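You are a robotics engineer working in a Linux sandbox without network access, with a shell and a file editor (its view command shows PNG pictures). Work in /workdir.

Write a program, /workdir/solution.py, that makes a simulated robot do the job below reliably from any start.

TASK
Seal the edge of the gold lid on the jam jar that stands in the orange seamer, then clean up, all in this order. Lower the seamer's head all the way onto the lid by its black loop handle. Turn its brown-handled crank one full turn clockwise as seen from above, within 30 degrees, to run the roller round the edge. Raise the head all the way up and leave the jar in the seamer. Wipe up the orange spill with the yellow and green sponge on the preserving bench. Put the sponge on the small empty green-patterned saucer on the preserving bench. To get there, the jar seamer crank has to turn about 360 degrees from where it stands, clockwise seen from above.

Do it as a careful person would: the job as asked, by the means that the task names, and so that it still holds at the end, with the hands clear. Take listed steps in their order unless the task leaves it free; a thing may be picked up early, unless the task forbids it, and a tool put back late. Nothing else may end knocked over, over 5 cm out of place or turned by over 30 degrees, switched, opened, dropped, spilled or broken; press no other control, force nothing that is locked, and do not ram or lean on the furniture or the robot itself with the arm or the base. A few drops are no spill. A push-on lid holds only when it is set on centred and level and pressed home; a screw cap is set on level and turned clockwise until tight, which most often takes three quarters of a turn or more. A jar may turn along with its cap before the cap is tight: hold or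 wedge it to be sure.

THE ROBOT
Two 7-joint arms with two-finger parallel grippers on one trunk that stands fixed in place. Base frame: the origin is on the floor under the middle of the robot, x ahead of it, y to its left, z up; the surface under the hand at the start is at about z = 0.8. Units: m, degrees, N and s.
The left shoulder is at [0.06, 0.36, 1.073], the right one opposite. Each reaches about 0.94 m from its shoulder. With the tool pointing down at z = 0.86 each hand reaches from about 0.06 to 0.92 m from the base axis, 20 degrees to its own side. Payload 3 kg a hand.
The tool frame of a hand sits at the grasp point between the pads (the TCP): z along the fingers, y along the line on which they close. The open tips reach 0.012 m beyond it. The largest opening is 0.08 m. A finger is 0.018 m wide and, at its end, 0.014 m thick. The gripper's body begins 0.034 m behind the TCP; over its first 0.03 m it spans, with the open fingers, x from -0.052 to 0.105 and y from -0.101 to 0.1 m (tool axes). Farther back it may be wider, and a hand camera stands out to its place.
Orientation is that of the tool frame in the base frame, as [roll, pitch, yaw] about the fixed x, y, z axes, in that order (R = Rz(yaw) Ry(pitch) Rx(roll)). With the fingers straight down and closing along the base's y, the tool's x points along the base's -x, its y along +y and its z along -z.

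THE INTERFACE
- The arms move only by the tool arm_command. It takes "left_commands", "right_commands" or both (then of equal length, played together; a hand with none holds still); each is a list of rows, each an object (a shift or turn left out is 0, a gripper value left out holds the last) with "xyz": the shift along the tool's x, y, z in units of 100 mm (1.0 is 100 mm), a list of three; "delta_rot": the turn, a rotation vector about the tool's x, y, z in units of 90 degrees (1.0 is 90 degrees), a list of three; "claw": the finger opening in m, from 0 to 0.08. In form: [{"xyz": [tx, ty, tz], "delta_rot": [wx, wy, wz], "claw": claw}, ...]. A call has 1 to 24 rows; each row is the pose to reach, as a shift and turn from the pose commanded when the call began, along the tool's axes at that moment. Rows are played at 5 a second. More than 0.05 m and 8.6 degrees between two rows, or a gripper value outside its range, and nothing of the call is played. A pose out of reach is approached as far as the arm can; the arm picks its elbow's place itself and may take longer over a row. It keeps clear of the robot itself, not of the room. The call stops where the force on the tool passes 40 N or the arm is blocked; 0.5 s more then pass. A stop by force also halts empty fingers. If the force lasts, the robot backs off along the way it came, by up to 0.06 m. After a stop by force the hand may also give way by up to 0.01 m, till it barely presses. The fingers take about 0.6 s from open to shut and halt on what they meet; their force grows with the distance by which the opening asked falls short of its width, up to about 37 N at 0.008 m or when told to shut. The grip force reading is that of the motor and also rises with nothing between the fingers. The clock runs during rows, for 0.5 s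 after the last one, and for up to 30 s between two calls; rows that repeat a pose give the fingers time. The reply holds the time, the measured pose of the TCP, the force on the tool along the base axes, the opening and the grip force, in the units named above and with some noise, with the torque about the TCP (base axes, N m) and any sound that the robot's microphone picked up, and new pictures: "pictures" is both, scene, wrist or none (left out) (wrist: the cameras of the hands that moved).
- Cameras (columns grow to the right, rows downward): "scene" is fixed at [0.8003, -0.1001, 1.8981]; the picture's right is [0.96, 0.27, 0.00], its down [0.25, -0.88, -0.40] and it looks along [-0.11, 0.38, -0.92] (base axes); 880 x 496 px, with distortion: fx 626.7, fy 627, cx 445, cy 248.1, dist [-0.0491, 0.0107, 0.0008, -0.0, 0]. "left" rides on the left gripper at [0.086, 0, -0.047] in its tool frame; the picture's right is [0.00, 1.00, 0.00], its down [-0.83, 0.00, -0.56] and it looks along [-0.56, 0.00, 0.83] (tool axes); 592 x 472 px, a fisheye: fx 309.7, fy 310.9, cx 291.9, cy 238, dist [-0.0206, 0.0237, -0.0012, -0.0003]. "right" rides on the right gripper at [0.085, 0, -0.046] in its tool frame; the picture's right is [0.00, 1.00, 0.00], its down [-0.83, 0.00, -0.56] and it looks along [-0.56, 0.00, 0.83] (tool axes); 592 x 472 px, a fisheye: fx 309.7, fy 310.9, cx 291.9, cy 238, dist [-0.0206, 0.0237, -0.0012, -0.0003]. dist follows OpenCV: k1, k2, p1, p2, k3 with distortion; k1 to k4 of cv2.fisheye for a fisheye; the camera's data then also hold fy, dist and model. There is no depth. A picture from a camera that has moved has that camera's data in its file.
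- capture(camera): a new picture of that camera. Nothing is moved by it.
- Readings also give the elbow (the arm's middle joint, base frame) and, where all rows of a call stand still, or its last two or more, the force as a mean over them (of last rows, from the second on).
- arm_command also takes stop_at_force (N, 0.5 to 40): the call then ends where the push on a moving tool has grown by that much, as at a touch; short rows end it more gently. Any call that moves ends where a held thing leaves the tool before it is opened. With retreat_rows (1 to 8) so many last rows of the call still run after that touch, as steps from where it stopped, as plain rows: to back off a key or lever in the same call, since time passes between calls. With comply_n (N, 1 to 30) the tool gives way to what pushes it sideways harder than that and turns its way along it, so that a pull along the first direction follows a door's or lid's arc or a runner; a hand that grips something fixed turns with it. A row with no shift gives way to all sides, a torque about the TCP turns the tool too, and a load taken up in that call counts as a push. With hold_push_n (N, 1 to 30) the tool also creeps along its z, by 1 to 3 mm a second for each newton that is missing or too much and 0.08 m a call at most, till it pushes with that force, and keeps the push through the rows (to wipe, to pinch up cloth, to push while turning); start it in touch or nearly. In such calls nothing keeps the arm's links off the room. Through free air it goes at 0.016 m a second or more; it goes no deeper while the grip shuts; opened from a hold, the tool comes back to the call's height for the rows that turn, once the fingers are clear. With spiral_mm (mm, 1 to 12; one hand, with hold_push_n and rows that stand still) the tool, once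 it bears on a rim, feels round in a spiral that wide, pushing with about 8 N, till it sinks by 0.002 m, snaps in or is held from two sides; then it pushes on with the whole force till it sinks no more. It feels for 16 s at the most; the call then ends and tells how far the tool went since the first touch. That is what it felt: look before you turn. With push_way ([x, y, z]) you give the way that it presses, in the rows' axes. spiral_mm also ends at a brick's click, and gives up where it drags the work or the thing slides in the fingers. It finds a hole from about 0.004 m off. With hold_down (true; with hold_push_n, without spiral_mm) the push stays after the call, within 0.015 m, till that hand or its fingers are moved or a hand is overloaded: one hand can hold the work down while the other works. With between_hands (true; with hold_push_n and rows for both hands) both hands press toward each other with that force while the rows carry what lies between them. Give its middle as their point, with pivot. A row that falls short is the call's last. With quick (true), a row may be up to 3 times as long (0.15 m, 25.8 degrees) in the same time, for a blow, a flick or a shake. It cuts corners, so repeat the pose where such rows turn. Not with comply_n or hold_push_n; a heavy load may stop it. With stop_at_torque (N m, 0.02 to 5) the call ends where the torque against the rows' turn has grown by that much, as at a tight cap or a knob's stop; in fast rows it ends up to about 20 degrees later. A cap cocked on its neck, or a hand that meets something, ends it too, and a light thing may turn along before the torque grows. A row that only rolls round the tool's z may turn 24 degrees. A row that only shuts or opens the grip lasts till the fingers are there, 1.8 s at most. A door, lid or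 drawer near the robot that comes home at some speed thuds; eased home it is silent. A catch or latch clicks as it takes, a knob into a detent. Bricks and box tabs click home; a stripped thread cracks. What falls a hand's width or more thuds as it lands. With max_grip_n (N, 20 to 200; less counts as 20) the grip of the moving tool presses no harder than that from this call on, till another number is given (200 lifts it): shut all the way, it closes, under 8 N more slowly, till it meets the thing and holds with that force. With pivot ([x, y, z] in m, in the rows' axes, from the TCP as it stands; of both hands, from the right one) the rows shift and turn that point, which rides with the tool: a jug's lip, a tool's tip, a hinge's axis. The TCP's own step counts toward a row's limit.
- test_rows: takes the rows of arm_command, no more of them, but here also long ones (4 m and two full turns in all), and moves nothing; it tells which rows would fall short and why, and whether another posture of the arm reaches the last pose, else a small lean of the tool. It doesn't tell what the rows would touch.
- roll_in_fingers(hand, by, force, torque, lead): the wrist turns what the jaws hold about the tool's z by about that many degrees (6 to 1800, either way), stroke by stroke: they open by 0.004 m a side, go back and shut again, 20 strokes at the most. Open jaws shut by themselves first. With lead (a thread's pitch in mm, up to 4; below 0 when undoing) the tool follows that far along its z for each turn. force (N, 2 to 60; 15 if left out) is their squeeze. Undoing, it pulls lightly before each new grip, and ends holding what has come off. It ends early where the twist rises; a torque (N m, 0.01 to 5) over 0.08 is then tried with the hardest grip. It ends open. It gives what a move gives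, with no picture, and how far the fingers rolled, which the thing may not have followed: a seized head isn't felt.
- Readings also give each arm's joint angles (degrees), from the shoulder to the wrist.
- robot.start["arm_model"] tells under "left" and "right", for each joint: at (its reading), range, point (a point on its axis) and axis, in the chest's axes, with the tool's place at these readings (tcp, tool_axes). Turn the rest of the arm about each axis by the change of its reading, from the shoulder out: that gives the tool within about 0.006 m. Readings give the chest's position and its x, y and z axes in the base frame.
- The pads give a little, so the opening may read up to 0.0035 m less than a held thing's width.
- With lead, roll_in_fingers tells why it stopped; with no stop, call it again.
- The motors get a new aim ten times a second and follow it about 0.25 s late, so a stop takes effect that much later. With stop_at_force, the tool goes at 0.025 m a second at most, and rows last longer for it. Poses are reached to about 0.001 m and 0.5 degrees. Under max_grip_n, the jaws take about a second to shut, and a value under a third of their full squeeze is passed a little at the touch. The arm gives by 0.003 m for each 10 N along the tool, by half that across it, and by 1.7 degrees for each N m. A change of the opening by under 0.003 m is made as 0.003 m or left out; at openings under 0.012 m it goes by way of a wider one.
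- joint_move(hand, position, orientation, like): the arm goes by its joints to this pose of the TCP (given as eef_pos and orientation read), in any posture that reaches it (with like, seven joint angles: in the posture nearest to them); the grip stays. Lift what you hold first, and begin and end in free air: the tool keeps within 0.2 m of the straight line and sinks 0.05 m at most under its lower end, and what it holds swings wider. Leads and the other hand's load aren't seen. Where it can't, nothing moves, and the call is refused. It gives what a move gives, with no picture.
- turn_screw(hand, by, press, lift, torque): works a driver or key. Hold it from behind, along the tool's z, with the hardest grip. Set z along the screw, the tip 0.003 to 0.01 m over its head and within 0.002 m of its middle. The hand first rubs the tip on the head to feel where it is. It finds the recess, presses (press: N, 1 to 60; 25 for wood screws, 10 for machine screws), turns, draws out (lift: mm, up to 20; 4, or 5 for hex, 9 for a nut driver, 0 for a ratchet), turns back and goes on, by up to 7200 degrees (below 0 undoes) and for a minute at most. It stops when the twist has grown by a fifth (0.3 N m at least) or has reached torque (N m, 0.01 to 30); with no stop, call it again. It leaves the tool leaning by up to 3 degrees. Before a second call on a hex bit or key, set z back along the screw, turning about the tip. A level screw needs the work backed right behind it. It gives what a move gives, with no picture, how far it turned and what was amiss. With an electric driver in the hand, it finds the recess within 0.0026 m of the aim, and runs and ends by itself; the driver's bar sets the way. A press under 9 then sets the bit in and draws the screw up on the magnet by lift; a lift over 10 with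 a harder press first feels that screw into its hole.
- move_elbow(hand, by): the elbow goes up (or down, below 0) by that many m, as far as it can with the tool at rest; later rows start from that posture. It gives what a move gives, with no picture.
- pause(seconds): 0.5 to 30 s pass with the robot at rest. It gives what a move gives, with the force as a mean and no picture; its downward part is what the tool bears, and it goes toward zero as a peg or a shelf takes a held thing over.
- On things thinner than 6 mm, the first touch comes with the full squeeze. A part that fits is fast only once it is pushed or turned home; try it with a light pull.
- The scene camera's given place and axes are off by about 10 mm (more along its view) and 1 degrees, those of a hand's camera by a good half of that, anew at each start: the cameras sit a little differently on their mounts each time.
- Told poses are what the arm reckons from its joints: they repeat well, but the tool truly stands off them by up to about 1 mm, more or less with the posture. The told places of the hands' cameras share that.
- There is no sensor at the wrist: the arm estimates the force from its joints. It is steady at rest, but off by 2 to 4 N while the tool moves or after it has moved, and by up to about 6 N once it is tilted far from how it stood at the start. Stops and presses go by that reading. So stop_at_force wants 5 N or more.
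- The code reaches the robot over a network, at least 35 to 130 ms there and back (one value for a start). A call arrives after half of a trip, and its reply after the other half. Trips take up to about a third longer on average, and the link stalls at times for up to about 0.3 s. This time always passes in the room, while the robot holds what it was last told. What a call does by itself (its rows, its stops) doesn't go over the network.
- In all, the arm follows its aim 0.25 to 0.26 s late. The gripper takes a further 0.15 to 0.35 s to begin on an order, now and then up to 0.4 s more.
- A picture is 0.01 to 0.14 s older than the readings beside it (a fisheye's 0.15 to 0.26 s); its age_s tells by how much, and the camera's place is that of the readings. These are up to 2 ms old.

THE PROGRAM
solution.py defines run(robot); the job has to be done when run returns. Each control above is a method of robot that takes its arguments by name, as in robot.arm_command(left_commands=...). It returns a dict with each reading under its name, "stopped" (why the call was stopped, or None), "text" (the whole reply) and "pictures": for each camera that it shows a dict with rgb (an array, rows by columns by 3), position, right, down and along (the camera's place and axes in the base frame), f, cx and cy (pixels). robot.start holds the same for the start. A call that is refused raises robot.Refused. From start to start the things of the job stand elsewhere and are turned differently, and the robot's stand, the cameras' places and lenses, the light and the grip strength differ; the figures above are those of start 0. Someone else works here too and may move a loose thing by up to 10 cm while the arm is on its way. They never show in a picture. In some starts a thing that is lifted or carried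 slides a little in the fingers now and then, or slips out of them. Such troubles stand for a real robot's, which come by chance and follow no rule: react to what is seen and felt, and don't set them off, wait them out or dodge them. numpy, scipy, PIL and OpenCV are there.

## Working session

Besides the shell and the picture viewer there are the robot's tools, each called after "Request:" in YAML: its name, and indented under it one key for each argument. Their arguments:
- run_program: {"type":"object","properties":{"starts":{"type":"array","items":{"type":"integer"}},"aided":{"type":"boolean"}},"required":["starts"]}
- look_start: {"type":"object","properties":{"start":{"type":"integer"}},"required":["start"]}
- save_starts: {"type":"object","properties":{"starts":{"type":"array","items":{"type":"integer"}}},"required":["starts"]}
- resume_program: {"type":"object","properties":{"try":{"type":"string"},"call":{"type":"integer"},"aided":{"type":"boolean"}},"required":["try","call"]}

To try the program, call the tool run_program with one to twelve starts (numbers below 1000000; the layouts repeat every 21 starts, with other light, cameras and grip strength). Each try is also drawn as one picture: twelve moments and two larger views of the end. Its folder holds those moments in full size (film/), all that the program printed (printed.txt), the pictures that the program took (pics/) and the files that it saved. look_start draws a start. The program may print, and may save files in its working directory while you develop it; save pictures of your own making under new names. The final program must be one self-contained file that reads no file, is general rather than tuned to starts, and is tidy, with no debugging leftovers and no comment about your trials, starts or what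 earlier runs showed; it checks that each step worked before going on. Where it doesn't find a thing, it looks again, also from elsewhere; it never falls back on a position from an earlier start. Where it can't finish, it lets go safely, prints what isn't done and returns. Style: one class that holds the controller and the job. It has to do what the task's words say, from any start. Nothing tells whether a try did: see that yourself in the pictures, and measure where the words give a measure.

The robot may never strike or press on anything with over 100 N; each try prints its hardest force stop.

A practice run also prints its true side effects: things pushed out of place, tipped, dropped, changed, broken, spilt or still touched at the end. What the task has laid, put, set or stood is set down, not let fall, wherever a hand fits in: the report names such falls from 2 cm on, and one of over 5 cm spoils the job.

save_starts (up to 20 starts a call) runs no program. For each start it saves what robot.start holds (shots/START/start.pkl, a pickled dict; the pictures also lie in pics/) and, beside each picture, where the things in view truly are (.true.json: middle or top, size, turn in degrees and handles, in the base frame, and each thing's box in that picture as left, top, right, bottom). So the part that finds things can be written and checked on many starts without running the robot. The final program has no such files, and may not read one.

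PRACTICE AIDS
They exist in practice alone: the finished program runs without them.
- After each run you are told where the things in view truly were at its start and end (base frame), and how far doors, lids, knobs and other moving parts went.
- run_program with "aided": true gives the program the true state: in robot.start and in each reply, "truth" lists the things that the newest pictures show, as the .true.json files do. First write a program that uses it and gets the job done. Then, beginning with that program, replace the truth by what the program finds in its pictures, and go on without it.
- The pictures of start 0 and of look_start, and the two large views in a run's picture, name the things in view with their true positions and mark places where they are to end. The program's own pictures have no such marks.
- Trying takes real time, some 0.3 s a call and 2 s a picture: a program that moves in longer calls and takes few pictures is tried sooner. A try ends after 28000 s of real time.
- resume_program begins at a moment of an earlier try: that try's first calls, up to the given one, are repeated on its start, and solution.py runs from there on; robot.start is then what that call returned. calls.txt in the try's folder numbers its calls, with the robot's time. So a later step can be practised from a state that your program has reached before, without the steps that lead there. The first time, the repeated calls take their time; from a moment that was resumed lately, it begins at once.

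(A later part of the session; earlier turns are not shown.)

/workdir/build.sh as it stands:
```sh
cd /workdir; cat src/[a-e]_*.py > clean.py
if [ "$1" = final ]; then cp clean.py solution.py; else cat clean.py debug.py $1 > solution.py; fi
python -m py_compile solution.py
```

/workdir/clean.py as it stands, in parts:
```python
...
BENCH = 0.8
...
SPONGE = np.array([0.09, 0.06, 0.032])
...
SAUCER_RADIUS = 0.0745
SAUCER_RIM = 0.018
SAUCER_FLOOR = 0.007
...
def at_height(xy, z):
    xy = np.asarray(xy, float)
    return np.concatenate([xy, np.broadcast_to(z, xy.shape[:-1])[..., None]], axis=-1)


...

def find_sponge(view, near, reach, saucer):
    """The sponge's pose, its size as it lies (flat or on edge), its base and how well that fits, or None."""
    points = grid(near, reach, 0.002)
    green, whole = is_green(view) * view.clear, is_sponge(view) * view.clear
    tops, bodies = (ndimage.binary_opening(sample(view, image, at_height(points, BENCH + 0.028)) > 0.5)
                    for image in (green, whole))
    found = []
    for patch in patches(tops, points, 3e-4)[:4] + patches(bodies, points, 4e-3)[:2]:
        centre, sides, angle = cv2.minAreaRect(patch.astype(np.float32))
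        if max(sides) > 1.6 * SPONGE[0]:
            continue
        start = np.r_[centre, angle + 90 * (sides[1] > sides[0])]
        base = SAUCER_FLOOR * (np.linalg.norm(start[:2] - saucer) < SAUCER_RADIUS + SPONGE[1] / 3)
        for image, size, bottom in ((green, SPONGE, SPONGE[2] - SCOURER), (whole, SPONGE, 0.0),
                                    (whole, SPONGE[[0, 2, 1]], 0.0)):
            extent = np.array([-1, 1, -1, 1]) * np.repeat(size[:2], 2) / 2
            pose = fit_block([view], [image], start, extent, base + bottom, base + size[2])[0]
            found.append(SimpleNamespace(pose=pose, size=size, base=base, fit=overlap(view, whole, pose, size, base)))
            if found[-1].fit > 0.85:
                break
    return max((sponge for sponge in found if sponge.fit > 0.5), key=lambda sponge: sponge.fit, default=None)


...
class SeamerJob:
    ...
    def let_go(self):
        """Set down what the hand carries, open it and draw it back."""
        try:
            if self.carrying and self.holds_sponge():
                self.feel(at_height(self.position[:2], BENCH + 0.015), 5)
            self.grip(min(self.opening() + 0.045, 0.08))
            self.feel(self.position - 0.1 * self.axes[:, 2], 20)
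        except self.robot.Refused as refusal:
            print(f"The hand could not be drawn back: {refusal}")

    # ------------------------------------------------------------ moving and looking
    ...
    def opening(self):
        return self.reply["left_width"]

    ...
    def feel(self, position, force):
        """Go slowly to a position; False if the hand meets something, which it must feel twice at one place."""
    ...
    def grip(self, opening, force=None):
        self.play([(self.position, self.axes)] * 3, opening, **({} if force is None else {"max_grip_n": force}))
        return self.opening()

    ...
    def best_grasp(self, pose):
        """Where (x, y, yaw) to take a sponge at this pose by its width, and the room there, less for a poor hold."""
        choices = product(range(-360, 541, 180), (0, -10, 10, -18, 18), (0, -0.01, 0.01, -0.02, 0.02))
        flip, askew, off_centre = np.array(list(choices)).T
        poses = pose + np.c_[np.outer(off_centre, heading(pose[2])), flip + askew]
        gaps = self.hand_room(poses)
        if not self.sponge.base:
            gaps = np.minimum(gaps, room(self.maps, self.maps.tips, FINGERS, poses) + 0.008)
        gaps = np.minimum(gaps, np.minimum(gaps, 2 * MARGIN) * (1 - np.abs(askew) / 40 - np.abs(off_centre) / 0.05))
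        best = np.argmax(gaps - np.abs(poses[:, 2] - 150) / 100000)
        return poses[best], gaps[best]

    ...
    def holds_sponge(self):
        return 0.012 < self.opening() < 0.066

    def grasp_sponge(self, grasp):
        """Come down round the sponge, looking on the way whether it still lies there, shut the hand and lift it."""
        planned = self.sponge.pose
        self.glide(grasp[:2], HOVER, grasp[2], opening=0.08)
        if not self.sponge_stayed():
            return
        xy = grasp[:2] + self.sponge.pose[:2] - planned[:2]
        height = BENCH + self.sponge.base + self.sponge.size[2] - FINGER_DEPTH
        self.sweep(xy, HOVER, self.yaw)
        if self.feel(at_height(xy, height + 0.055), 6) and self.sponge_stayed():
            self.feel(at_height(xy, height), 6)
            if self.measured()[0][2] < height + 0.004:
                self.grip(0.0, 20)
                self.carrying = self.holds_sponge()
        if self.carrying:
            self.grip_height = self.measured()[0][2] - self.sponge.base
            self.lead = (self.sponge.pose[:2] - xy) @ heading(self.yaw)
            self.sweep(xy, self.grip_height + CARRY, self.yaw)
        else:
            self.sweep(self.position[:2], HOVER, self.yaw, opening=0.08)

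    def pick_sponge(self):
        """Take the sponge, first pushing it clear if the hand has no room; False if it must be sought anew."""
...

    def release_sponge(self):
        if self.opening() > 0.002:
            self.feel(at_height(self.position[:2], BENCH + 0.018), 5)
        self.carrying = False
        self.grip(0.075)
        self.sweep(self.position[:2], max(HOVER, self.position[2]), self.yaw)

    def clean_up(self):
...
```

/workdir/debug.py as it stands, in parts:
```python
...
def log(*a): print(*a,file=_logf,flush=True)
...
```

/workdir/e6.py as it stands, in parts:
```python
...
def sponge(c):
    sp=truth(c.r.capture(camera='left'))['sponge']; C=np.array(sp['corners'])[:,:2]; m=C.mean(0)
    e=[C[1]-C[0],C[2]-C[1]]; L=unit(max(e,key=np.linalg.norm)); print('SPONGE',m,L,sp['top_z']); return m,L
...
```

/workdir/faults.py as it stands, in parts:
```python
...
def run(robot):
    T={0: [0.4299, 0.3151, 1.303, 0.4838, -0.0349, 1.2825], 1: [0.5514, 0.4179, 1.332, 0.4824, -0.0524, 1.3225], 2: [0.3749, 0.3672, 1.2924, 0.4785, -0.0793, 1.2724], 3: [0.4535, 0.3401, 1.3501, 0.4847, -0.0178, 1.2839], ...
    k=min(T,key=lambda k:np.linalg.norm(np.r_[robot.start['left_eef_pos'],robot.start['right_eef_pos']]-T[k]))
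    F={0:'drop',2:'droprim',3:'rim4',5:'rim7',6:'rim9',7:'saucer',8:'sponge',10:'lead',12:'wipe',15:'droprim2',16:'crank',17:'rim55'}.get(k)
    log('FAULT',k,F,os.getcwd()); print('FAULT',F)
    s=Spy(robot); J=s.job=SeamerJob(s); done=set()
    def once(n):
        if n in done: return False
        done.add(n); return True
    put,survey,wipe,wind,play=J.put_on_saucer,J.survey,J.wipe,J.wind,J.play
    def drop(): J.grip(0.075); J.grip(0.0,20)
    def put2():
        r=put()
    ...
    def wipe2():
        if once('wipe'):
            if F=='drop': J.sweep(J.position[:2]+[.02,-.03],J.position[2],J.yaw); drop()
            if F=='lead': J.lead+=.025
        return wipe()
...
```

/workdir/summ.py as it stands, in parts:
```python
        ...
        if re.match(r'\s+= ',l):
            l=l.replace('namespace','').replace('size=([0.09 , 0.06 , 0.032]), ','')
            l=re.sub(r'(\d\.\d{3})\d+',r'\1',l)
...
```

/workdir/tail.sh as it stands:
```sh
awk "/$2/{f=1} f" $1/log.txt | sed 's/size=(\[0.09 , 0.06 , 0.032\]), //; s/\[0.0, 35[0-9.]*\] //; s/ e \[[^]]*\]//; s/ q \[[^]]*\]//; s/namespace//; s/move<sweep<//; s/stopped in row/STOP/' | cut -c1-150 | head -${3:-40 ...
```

```bash
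cd /workdir; for s in 10 17; do sed -n '/release_sponge/,$p' runs/022_start$s/log.txt | grep -vE 'route|find_saucer|survey' | sed -E 's/ e \[.*\] q \[[^]]*\]//; s/<pick_sponge//; s/namespace//; s/size=\(\[0.09 , 0.06 , 0.032\]\), //; s/move<sweep<//; s/<play2//; s/play2<//' | cut -c1-150 | head -48; echo; done
```

```text
55 feel<release_sponge t 105.7 p [0.6689, 0.0463, 0.8263] F [-1.7, 0.2, 0.1] w 0.0266 [0.04, 0.0] ['stopped in row 5 (left hand): the force on the too
56 feel<release_sponge t 106.9 p [0.6689, 0.0461, 0.8243] F [-0.8, -0.3, 1.1] w 0.0266 [0.04, 0.0] ['stopped in row 1 (left hand): the force on the to
57 grip<release_sponge t 108.7 p [0.6689, 0.0459, 0.8244] F [0.6, -2.5, 0.5] w 0.0743 [0.04, 0.0] 
58 release_sponge t 110.5 p [0.6687, 0.0467, 0.9592] F [-0.4, 0.9, -2.1] w 0.0745 [0.04, 0.0] 
   = find_sponge (pose=([ 0.6682, 0.0483, 139.6229]), base=(0.007), fit=(0.8726147498710676))
   = find_sponge (pose=([ 0.6673, 0.0507, 135.9559]), base=(0.007), fit=(0.8978304742684158))
   = find_sponge (pose=([ 0.6687, 0.0512, 137.2605]), base=(0.007), fit=(0.8998521803399853))
   = find_spill [(1.3, [0.823, 0.271]), (0.7, [0.821, 0.298]), (0.6, [0.849, 0.208])]
69 glide<grasp_sponge t 132.0 p [0.5909, 0.3328, 0.959] F [0.3, -0.3, -0.9] w 0.0796 [0.04, 0.0] 
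70 glide<grasp_sponge t 135.0 p [0.6684, 0.0517, 0.959] F [-0.9, -0.4, -2.2] w 0.0796 [0.04, 0.0] 
72 PIC w16 look<sponge_stayed<grasp_sponge [('spo', [0.668, 0.049, 0.826]), ('sau', [0.653, 0.061, 0.809])]
   = find_sponge (pose=([ 0.6748, 0.0495, 139.1863]), base=(0.007), fit=(0.895668648330829))
73 grasp_sponge t 137.4 p [0.6747, 0.05, 0.9591] F [-1.1, 0.0, -2.2] w 0.0796 [0.04, 0.0] 
74 feel<grasp_sponge t 141.0 p [0.6748, 0.0501, 0.8836] F [-1.8, 0.4, -0.2] w 0.0796 [0.04, 0.0] 
76 PIC w17 look<sponge_stayed<grasp_sponge [('spo', [0.668, 0.049, 0.826]), ('sau', [0.653, 0.061, 0.809])]
   = find_sponge (pose=([ 0.6689, 0.0547, 140.757 ]), base=(0.007), fit=(0.8473331292952339))
77 feel<grasp_sponge t 145.4 p [0.6756, 0.05, 0.8295] F [-0.8, -1.1, 3.5] w 0.0797 [0.04, 0.0] 
78 grip<grasp_sponge t 149.3 p [0.6749, 0.0502, 0.8287] F [-1.3, -1.5, -1.3] w 0.0263 [0.04, 0.0] 
79 grasp_sponge t 150.5 p [0.6749, 0.0499, 0.8608] F [-0.6, -1.6, -2.0] w 0.0263 [0.04, 0.0] 
80 glide<put_on_saucer<put2 t 151.5 p [0.6584, 0.0593, 0.8608] F [-0.2, -0.7, -1.1] w 0.0263 [0.04, 0.0] 
82 PIC w18 look<put_on_saucer<put2 [('spo', [0.654, 0.062, 0.862]), ('sau', [0.653, 0.061, 0.809])]
83 feel<release_sponge t 155.9 p [0.6593, 0.0588, 0.8194] F [-0.5, 0.5, 1.9] w 0.0257 [0.04, 0.0] 
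84 grip<release_sponge t 159.3 p [0.6586, 0.0588, 0.8167] F [1.0, 0.2, -3.3] w 0.0711 [0.04, 0.0] 
85 release_sponge t 161.1 p [0.6582, 0.0591, 0.9583] F [0.1, -1.9, -3.6] w 0.0711 [0.04, 0.0] 
   = find_sponge None
   = find_sponge None
   = find_sponge None
   = find_sponge None
   = find_sponge None
   = find_sponge None
   = find_sponge None
   = find_sponge None
   = find_sponge None
   = find_sponge None
   = find_sponge None
   = find_sponge None
104 grip<let_go t 199.6 p [0.6116, 0.171, 1.1611] F [-0.8, 0.9, -1.2] w 0.0799 [0.04, 0.0] 
105 feel<let_go t 204.2 p [0.6125, 0.1706, 1.2606] F [-1.0, 0.7, -1.5] w 0.0799 [0.04, 0.0] 

59 feel<release_sponge t 103.0 p [0.6601, 0.1205, 0.8366] F [0.7, -0.3, 2.8] w 0.0237 [0.04, 0.0] ['stopped in row 5 (left hand): the force on the too
60 feel<release_sponge t 104.3 p [0.6599, 0.1209, 0.8314] F [-0.3, 0.7, 4.0] w 0.0237 [0.04, 0.0] ['stopped in row 2 (left hand): the force on the too
61 feel<release_sponge t 105.4 p [0.6596, 0.1207, 0.8306] F [1.4, 0.2, 5.4] w 0.0237 [0.04, 0.0] ['stopped in row 2 (left hand): the force on the tool
62 grip<release_sponge t 107.8 p [0.66, 0.1203, 0.8309] F [1.6, -0.2, -0.2] w 0.0748 [0.04, 0.0] 
63 release_sponge t 109.5 p [0.6586, 0.1196, 0.9576] F [2.0, 0.2, -0.4] w 0.0748 [0.04, 0.0] 
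64 release_sponge t 110.5 p [0.6596, 0.1207, 0.9596] F [1.3, -0.3, -0.3] w 0.0748 [0.04, 0.0] 
   = find_sponge (pose=([ 0.6592, 0.0935, 102.9098]), base=(0.007), fit=(0.8058943089430894))
   = find_sponge (pose=([ 0.6596, 0.1093, 94.9408]), base=(0.007), fit=(0.8650252802813805))
   = find_sponge (pose=([ 0.6619, 0.1084, 94.1355]), base=(0.007), fit=(0.8777561608300908))
   = find_spill []
75 glide<grasp_sponge t 131.4 p [0.5904, 0.3302, 0.9596] F [-0.5, 0.3, -1.4] w 0.0798 [0.04, 0.0] 
76 glide<grasp_sponge t 135.8 p [0.6621, 0.109, 0.9599] F [0.7, 1.7, -1.0] w 0.0798 [0.04, 0.0] 
78 PIC w16 look<sponge_stayed<grasp_sponge [('spo', [0.658, 0.107, 0.83]), ('sau', [0.649, 0.062, 0.809])]
   = find_sponge (pose=([ 0.6604, 0.1078, 96.5057]), base=(0.007), fit=(0.9006980113262215))
79 grasp_sponge t 138.1 p [0.6602, 0.1081, 0.9596] F [1.0, 1.0, -0.9] w 0.0798 [0.04, 0.0] 
80 feel<grasp_sponge t 141.7 p [0.6602, 0.1076, 0.8844] F [1.1, 1.4, -0.3] w 0.0798 [0.04, 0.0] 
82 PIC w17 look<sponge_stayed<grasp_sponge [('spo', [0.658, 0.107, 0.83]), ('sau', [0.649, 0.062, 0.809])]
   = find_sponge (pose=([ 0.6615, 0.1056, 95.635 ]), base=(0.007), fit=(0.8509423012309478))
83 feel<grasp_sponge t 146.2 p [0.6613, 0.108, 0.8308] F [-0.2, -0.1, 0.9] w 0.0797 [0.04, 0.0] ['stopped in row 6 (left hand): the force on the tool 
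84 feel<grasp_sponge t 147.0 p [0.6611, 0.1081, 0.8305] F [1.2, 0.5, 3.0] w 0.0799 [0.04, 0.0] 
85 grip<grasp_sponge t 150.7 p [0.6611, 0.1083, 0.83] F [2.0, 0.8, 3.1] w 0.0251 [0.04, 0.0] 
86 grasp_sponge t 151.9 p [0.6599, 0.1078, 0.8617] F [-0.7, -0.4, -0.3] w 0.023 [0.04, 0.0] 
87 glide<put_on_saucer<put2 t 154.5 p [0.6468, 0.0626, 0.8621] F [0.2, 0.6, -0.2] w 0.023 [0.04, 0.0] 
89 PIC w18 look<put_on_saucer<put2 [('spo', [0.651, 0.059, 0.867]), ('sau', [0.637, 0.049, 0.809])]
90 glide<put_on_saucer<put2 t 156.7 p [0.6369, 0.052, 0.8629] F [-0.4, 1.4, -0.6] w 0.023 [0.04, 0.0] 
92 PIC w19 look<put_on_saucer<put2 [('spo', [0.641, 0.049, 0.867]), ('sau', [0.637, 0.049, 0.809])]
93 feel<release_sponge t 160.2 p [0.6372, 0.0515, 0.819] F [-0.4, 1.0, 2.5] w 0.023 [0.04, 0.0] 
94 grip<release_sponge t 162.0 p [0.6373, 0.0516, 0.8169] F [1.1, -1.0, -0.8] w 0.072 [0.04, 0.0] 
95 release_sponge t 163.8 p [0.6369, 0.0514, 0.9588] F [0.7, -0.5, -2.2] w 0.072 [0.04, 0.0] 
   = find_sponge (pose=([ 0.7991, 0.3755, 94.5739]), base=(0.0), fit=(0.8848))
   = find_sponge (pose=([ 0.8089, 0.3864, 100.5908]), base=(0.0), fit=(0.8419748379717881))
   = find_sponge (pose=([ 0.803 , 0.38 , 96.4033]), base=(0.0), fit=(0.8706536856745479))
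   = find_spill []
   = best_nudge None
106 glide<grasp_sponge t 184.3 p [0.5902, 0.33, 0.9587] F [0.1, 1.8, -0.8] w 0.0799 [0.04, 0.0] 
107 glide<grasp_sponge t 188.7 p [0.7963, 0.3954, 0.9596] F [1.1, 1.2, 0.4] w 0.0799 [0.04, 0.0] 
109 PIC w23 look<sponge_stayed<grasp_sponge [('spo', [0.797, 0.379, 0.826]), ('sau', [0.693, 0.306, 0.809])]
   = find_sponge (pose=([ 0.7977, 0.3719, 93.3664]), base=(0.0), fit=(0.8301701799845927))
110 grasp_sponge t 190.9 p [0.795, 0.3915, 0.9591] F [0.7, 1.5, 0.4] w 0.0799 [0.04, 0.0] 
111 feel<grasp_sponge t 194.8 p [0.7951, 0.3915, 0.8764] F [0.4, -0.7, 0.4] w 0.0799 [0.04, 0.0] 
113 PIC w24 look<sponge_stayed<grasp_sponge [('spo', [0.797, 0.379, 0.826]), ('sau', [0.693, 0.306, 0.809])]
   = find_sponge (pose=([ 0.8013, 0.3753, 91.22 ]), base=(0.0), fit=(0.8120694769453874))
114 feel<grasp_sponge t 198.8 p [0.7958, 0.3914, 0.8214] F [0.2, -0.4, 0.5] w 0.0799 [0.04, 0.0] 
115 grip<grasp_sponge t 202.8 p [0.7957, 0.3911, 0.821] F [1.1, -0.7, -2.2] w 0.0169 [0.04, 0.0] 
116 grasp_sponge t 203.9 p [0.796, 0.3915, 0.8607] F [0.8, -0.5, 0.3] w 0.016 [0.04, 0.0] 
117 glide<put_on_saucer<put2 t 208.0 p [0.8033, 0.4013, 0.8597] F [0.0, -1.5, -1.5] w 0.016 [0.04, 0.0] 
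118 glide<put_on_saucer<put2 t 209.2 p [0.7915, 0.3892, 0.8602] F [1.1, 1.5, -0.1] w 0.016 [0.04, 0.0] 
119 glide<put_on_saucer<put2 t 210.3 p [0.7798, 0.3895, 0.8603] F [1.0, 1.0, -0.5] w 0.016 [0.04, 0.0] 
```

```bash
cd /workdir && python - <<'E'
import glob,re,ast,numpy as np
S=set()
for d in glob.glob('runs/022_*'):
    for l in open(d+'/log.txt'):
        m=re.match(r'(\d+) PIC (w\d+) (\S+) (\[.*\])',l)
        if m and 'survey' in m.group(3):
            t=dict(ast.literal_eval(m.group(4)))
            if len(t)==2:
                dd=np.linalg.norm(np.subtract(t['spo'],t['sau'])[:2])
                if dd<.14: S.add((round(float(dd),3),round(t['spo'][2]-.816,3),d[9:]))
print(sorted(S))
E
for s in 5 6 15; do sed -n '/release_sponge/,$p' runs/022_start$s/log.txt | grep -vE 'route|find_saucer|move<sweep<survey|glide|find_spill' | sed -E 's/ e \[.*\] q \[[^]]*\]//; s/<pick_sponge//; s/namespace//; s/size=\(\[0.09 , 0.06 , 0.032\]\), //; s/move<sweep<//; s/<play2//; s/play2<//; s/\[0.04, 0.0\]//' | cut -c1-135 | grep -E 'PIC|grip<|feel|nudge' | awk '!/survey/ || NR%3==0' | head -24; echo; done
```

```text
[(0.0, 0.006, 'start0'), (0.0, 0.006, 'start12'), (0.001, 0.006, 'start6'), (0.002, 0.006, 'start15'), (0.002, 0.006, 'start3'), (0.003, 0.006, 'start16'), (0.003, 0.006, 'start7'), (0.003, 0.006, 'start8'), (0.003, 0.26, 'start10'), (0.003, 0.35, 'start10'), (0.004, 0.31, 'start10'), (0.004, 0.35, 'start10'), (0.006, 0.006, 'start17'), (0.008, 0.007, 'start5'), (0.012, 0.0, 'start10'), (0.017, 0.009, 'start2'), (0.019, 0.01, 'start10'), (0.031, 0.012, 'start3'), (0.046, 0.014, 'start17'), (0.079, 0.017, 'start5'), (0.107, 0.01, 'start6'), (0.127, 0.01, 'start17'), (0.128, 0.0, 'start15')]
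56 feel<release_sponge t 112.6 p [0.6222, 0.1276, 0.834] F [-0.1, 0.2, 1.8] w 0.0244  ['stopped in row 5 (left hand): the force on the 
57 feel<release_sponge t 114.1 p [0.6222, 0.1285, 0.8237] F [-0.8, 1.1, 3.2] w 0.0244  ['stopped in row 2 (left hand): the force on the
58 feel<release_sponge t 115.2 p [0.6221, 0.1276, 0.8233] F [0.7, 0.5, 2.9] w 0.0244  ['stopped in row 1 (left hand): the force on the 
59 grip<release_sponge t 117.5 p [0.6218, 0.1275, 0.8237] F [0.0, -0.3, -1.1] w 0.075  
68 PIC w14 look<survey<survey2 [('spo', [0.629, 0.132, 0.833]), ('sau', [0.601, 0.058, 0.809])]
75 PIC w16 look<sponge_stayed<grasp_sponge [('spo', [0.629, 0.132, 0.833]), ('sau', [0.601, 0.058, 0.809])]
77 feel<grasp_sponge t 151.5 p [0.6301, 0.1312, 0.884] F [-0.6, 0.6, -1.0] w 0.0799  
79 PIC w17 look<sponge_stayed<grasp_sponge [('spo', [0.629, 0.132, 0.833]), ('sau', [0.601, 0.058, 0.809])]
80 feel<grasp_sponge t 156.0 p [0.6304, 0.1313, 0.8292] F [0.7, -0.3, -0.9] w 0.0799  
81 grip<grasp_sponge t 161.1 p [0.6303, 0.1313, 0.8296] F [-0.9, 0.9, 2.9] w 0.0249  
85 PIC w18 look<put_on_saucer<put2 [('spo', [0.596, 0.059, 0.873]), ('sau', [0.614, 0.06, 0.809])]
88 PIC w19 look<put_on_saucer<put2 [('spo', [0.612, 0.06, 0.874]), ('sau', [0.614, 0.06, 0.809])]
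89 feel<release_sponge t 175.0 p [0.6118, 0.0637, 0.8186] F [-0.7, -0.9, 1.0] w 0.0153  
90 grip<release_sponge t 176.6 p [0.6118, 0.0633, 0.8201] F [-1.9, -0.1, 4.1] w 0.0743  
98 PIC w21 look<survey<survey2 [('spo', [0.609, 0.055, 0.823]), ('sau', [0.614, 0.061, 0.809])]

56 feel<release_sponge t 105.2 p [0.6694, 0.1558, 0.8325] F [-0.1, 1.7, 3.0] w 0.0238  ['stopped in row 5 (left hand): the force on the
57 feel<release_sponge t 106.7 p [0.6708, 0.1548, 0.8233] F [-0.3, 2.0, 2.8] w 0.0239  ['stopped in row 2 (left hand): the force on the
58 feel<release_sponge t 107.9 p [0.67, 0.1551, 0.8229] F [-0.2, 2.4, 3.0] w 0.0239  ['stopped in row 1 (left hand): the force on the t
59 grip<release_sponge t 110.1 p [0.6703, 0.1555, 0.8244] F [-0.5, 1.9, 2.3] w 0.0749  
68 PIC w14 look<survey<survey2 [('spo', [0.675, 0.151, 0.826]), ('sau', [0.654, 0.046, 0.809])]
   = best_nudge ([[ 0.7333, 0.1092, 139.8522], [ 0.6859, 0.1491, 139.8522]])
75 PIC w16 look<sponge_stayed<nudge_sponge [('spo', [0.675, 0.151, 0.826]), ('sau', [0.654, 0.046, 0.809])]
   = best_nudge ([[ 0.7412, 0.1195, 135.7032], [ 0.6871, 0.1499, 135.7032]])
78 PIC w17 look<sponge_stayed<nudge_sponge [('spo', [0.675, 0.151, 0.826]), ('sau', [0.654, 0.046, 0.809])]
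79 feel<nudge_sponge t 147.4 p [0.7419, 0.1195, 0.8192] F [0.0, 1.0, 0.7] w 0.0008  
80 feel<nudge_sponge t 150.5 p [0.6867, 0.1497, 0.8194] F [0.9, -0.6, -0.3] w 0.0008  
81 move<nudge_sponge t 151.5 p [0.6921, 0.147, 0.8192] F [-1.5, 1.1, -0.8] w 0.0008  
82 nudge_sponge t 153.2 p [0.6924, 0.1466, 0.9607] F [-0.1, 0.4, -0.7] w 0.0008  
85 PIC w18 look<sponge_stayed<grasp_sponge [('spo', [0.631, 0.174, 0.816]), ('sau', [0.654, 0.046, 0.809])]
87 feel<grasp_sponge t 161.3 p [0.6322, 0.175, 0.8778] F [-1.0, 1.0, 0.9] w 0.0796  
89 PIC w19 look<sponge_stayed<grasp_sponge [('spo', [0.631, 0.174, 0.816]), ('sau', [0.654, 0.046, 0.809])]
90 feel<grasp_sponge t 165.3 p [0.6318, 0.1752, 0.8223] F [-0.6, 1.1, 1.6] w 0.0796  
91 grip<grasp_sponge t 169.1 p [0.632, 0.1751, 0.8226] F [0.0, 1.1, 2.6] w 0.0268  
95 PIC w20 look<put_on_saucer<put2 [('spo', [0.655, 0.048, 0.855]), ('sau', [0.654, 0.046, 0.809])]
96 feel<release_sponge t 175.8 p [0.655, 0.0473, 0.827] F [0.0, 0.9, 1.0] w 0.0241  ['stopped in row 5 (left hand): the force on the to
97 feel<release_sponge t 177.0 p [0.6548, 0.0477, 0.8255] F [-0.2, 0.3, 2.7] w 0.0241  ['stopped in row 1 (left hand): the force on the
98 grip<release_sponge t 178.7 p [0.6544, 0.048, 0.825] F [0.8, 0.5, -0.6] w 0.0747  
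109 PIC w23 look<survey<survey2 [('spo', [0.655, 0.047, 0.822]), ('sau', [0.654, 0.046, 0.809])]

58 feel<release_sponge t 112.9 p [0.6214, 0.082, 0.8551] F [0.4, -0.9, 2.0] w 0.0027  ['stopped in row 2 (left hand): the force on the 
59 feel<release_sponge t 114.5 p [0.6218, 0.0824, 0.8397] F [-1.1, 1.4, 4.6] w 0.0027  ['stopped in row 3 (left hand): the force on the
60 feel<release_sponge t 115.7 p [0.6214, 0.0824, 0.8378] F [0.2, -0.9, 5.2] w 0.0027  ['stopped in row 2 (left hand): the force on the
61 grip<release_sponge t 118.1 p [0.6218, 0.0814, 0.8399] F [-0.6, -3.6, 3.2] w 0.0749  
70 PIC w14 look<survey<survey2 [('spo', [0.611, 0.137, 0.816]), ('sau', [0.6, 0.009, 0.809])]
   = best_nudge ([[ 0.5464, 0.1187, 14.8289], [ 0.587 , 0.1294, 14.8289]])
78 PIC w16 look<sponge_stayed<nudge_sponge [('spo', [0.611, 0.137, 0.816]), ('sau', [0.6, 0.009, 0.809])]
79 feel<nudge_sponge t 157.9 p [0.5463, 0.1189, 0.8189] F [0.3, -0.9, 0.1] w 0.0008  
80 feel<nudge_sponge t 160.1 p [0.5866, 0.1296, 0.8193] F [-0.9, 1.2, 0.0] w 0.0008  
81 move<nudge_sponge t 161.1 p [0.5814, 0.128, 0.8193] F [-0.9, 0.6, 0.0] w 0.0008  
82 nudge_sponge t 162.8 p [0.5811, 0.128, 0.9603] F [-1.3, -1.1, -0.1] w 0.0008  
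86 PIC w17 look<sponge_stayed<grasp_sponge [('spo', [0.641, 0.145, 0.816]), ('sau', [0.6, 0.009, 0.809])]
88 feel<grasp_sponge t 177.2 p [0.64, 0.1451, 0.8765] F [0.3, 0.3, 1.0] w 0.0794  
90 PIC w18 look<sponge_stayed<grasp_sponge [('spo', [0.641, 0.145, 0.816]), ('sau', [0.6, 0.009, 0.809])]
91 feel<grasp_sponge t 181.2 p [0.6397, 0.1455, 0.8223] F [-0.9, 0.5, 0.6] w 0.0794  
92 grip<grasp_sponge t 186.1 p [0.6398, 0.1459, 0.8225] F [-0.3, -1.5, 3.6] w 0.0262  
95 feel<wipe<wipe2 t 192.2 p [0.6769, 0.2212, 0.8226] F [0.1, 0.3, 1.9] w 0.0243  ['stopped in row 5 (left hand): the force on the tool
96 feel<wipe<wipe2 t 193.2 p [0.6773, 0.2211, 0.8211] F [2.3, -0.7, 3.1] w 0.0243  ['stopped in row 1 (left hand): the force on the too
106 PIC w19 look<wipe<wipe2 [('spo', [0.71, 0.149, 0.854]), ('sau', [0.6, 0.009, 0.809])]
109 PIC w20 look<put_on_saucer<put2 [('spo', [0.599, 0.009, 0.854]), ('sau', [0.6, 0.009, 0.809])]
110 feel<release_sponge t 216.7 p [0.5979, 0.0088, 0.8275] F [-0.9, 0.2, 0.8] w 0.0239  ['stopped in row 5 (left hand): the force on th
111 feel<release_sponge t 217.8 p [0.5984, 0.009, 0.8257] F [0.5, -0.7, 0.7] w 0.0243  ['stopped in row 1 (left hand): the force on the
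112 grip<release_sponge t 219.8 p [0.5981, 0.0094, 0.8245] F [0.8, 0.0, -0.7] w 0.0745  
121 PIC w22 look<survey<survey2 [('spo', [0.598, 0.009, 0.822]), ('sau', [0.6, 0.009, 0.809])]
```

```bash
cd /workdir && python - <<'E'
def sub(p,pairs):
    s=open(p).read()
    for a,b in pairs:
        assert s.count(a)==1,(p,a)
        s=s.replace(a,b)
    open(p,'w').write(s)
sub('src/d_bench.py',[("base = SAUCER_FLOOR * (np.linalg.norm(start[:2] - saucer) < SAUCER_RADIUS + SPONGE[1] / 3)",
"base = rest_height(np.linalg.norm(start[:2] - saucer))"),
('''def find_sponge(''','''def rest_height(distance):
    """How high over the bench a sponge rests this far from the saucer's middle: in its well, on its rim or off it."""
    return np.interp(distance, [0.005, SAUCER_RADIUS, SAUCER_RADIUS + SPONGE[1] / 2], [SAUCER_FLOOR, SAUCER_RIM, 0.0])


def find_sponge(''')])
sub('src/e_job.py',[("        if not self.sponge.base:\n","        if self.sponge.base < SAUCER_FLOOR:\n"),
('''    def release_sponge(self):
        if self.opening() > 0.002:
            self.feel(at_height(self.position[:2], BENCH + 0.018), 5)
        self.carrying = False
        self.grip(0.075)
''','''    def release_sponge(self):
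        """Set the sponge down, no deeper than the saucer's floor asks, so that the fingers cannot wedge in its well."""
        if self.opening() > 0.003:
            self.feel(at_height(self.position[:2], self.grip_height + SAUCER_FLOOR - 0.001), 5)
        self.carrying = False
        self.grip(0.072)
'''),
('''            if self.carrying and self.holds_sponge():
                self.feel(at_height(self.position[:2], BENCH + 0.015), 5)
            self.grip(min(self.opening() + 0.045, 0.08))
            self.feel(self.position - 0.1 * self.axes[:, 2], 20)
        except self.robot.Refused as refusal:
            print(f"The hand could not be drawn back: {refusal}")
''','''            if self.carrying:
                self.release_sponge()
            else:
                self.grip(min(self.opening() + 0.045, 0.08))
                self.feel(self.position - 0.1 * self.axes[:, 2], 20)
        except (RuntimeError, self.robot.Refused) as trouble:
            print(f"The hand could not be drawn back: {trouble}.")
''')])
s=open('faults.py').read()
old=s[s.index("    F={"):s.index("    log('FAULT'")]
s=s.replace(old,"    F={0:'lead',2:'droprim2',3:'rim4',5:'rim7',6:'rim9',7:'lead',8:'droprim',10:'lead',12:'rim55',13:'wipe',9:'drop',17:'rim55'}.get(k)\n")
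s=s.replace("J.lead+=.025","J.lead+=-.03 if k==0 else .025")
open('faults.py','w').write(s)
E
sh build.sh faults.py;  awk 'length>120{print FILENAME":"FNR": "length}' clean.py
```

```text
(no output)
```

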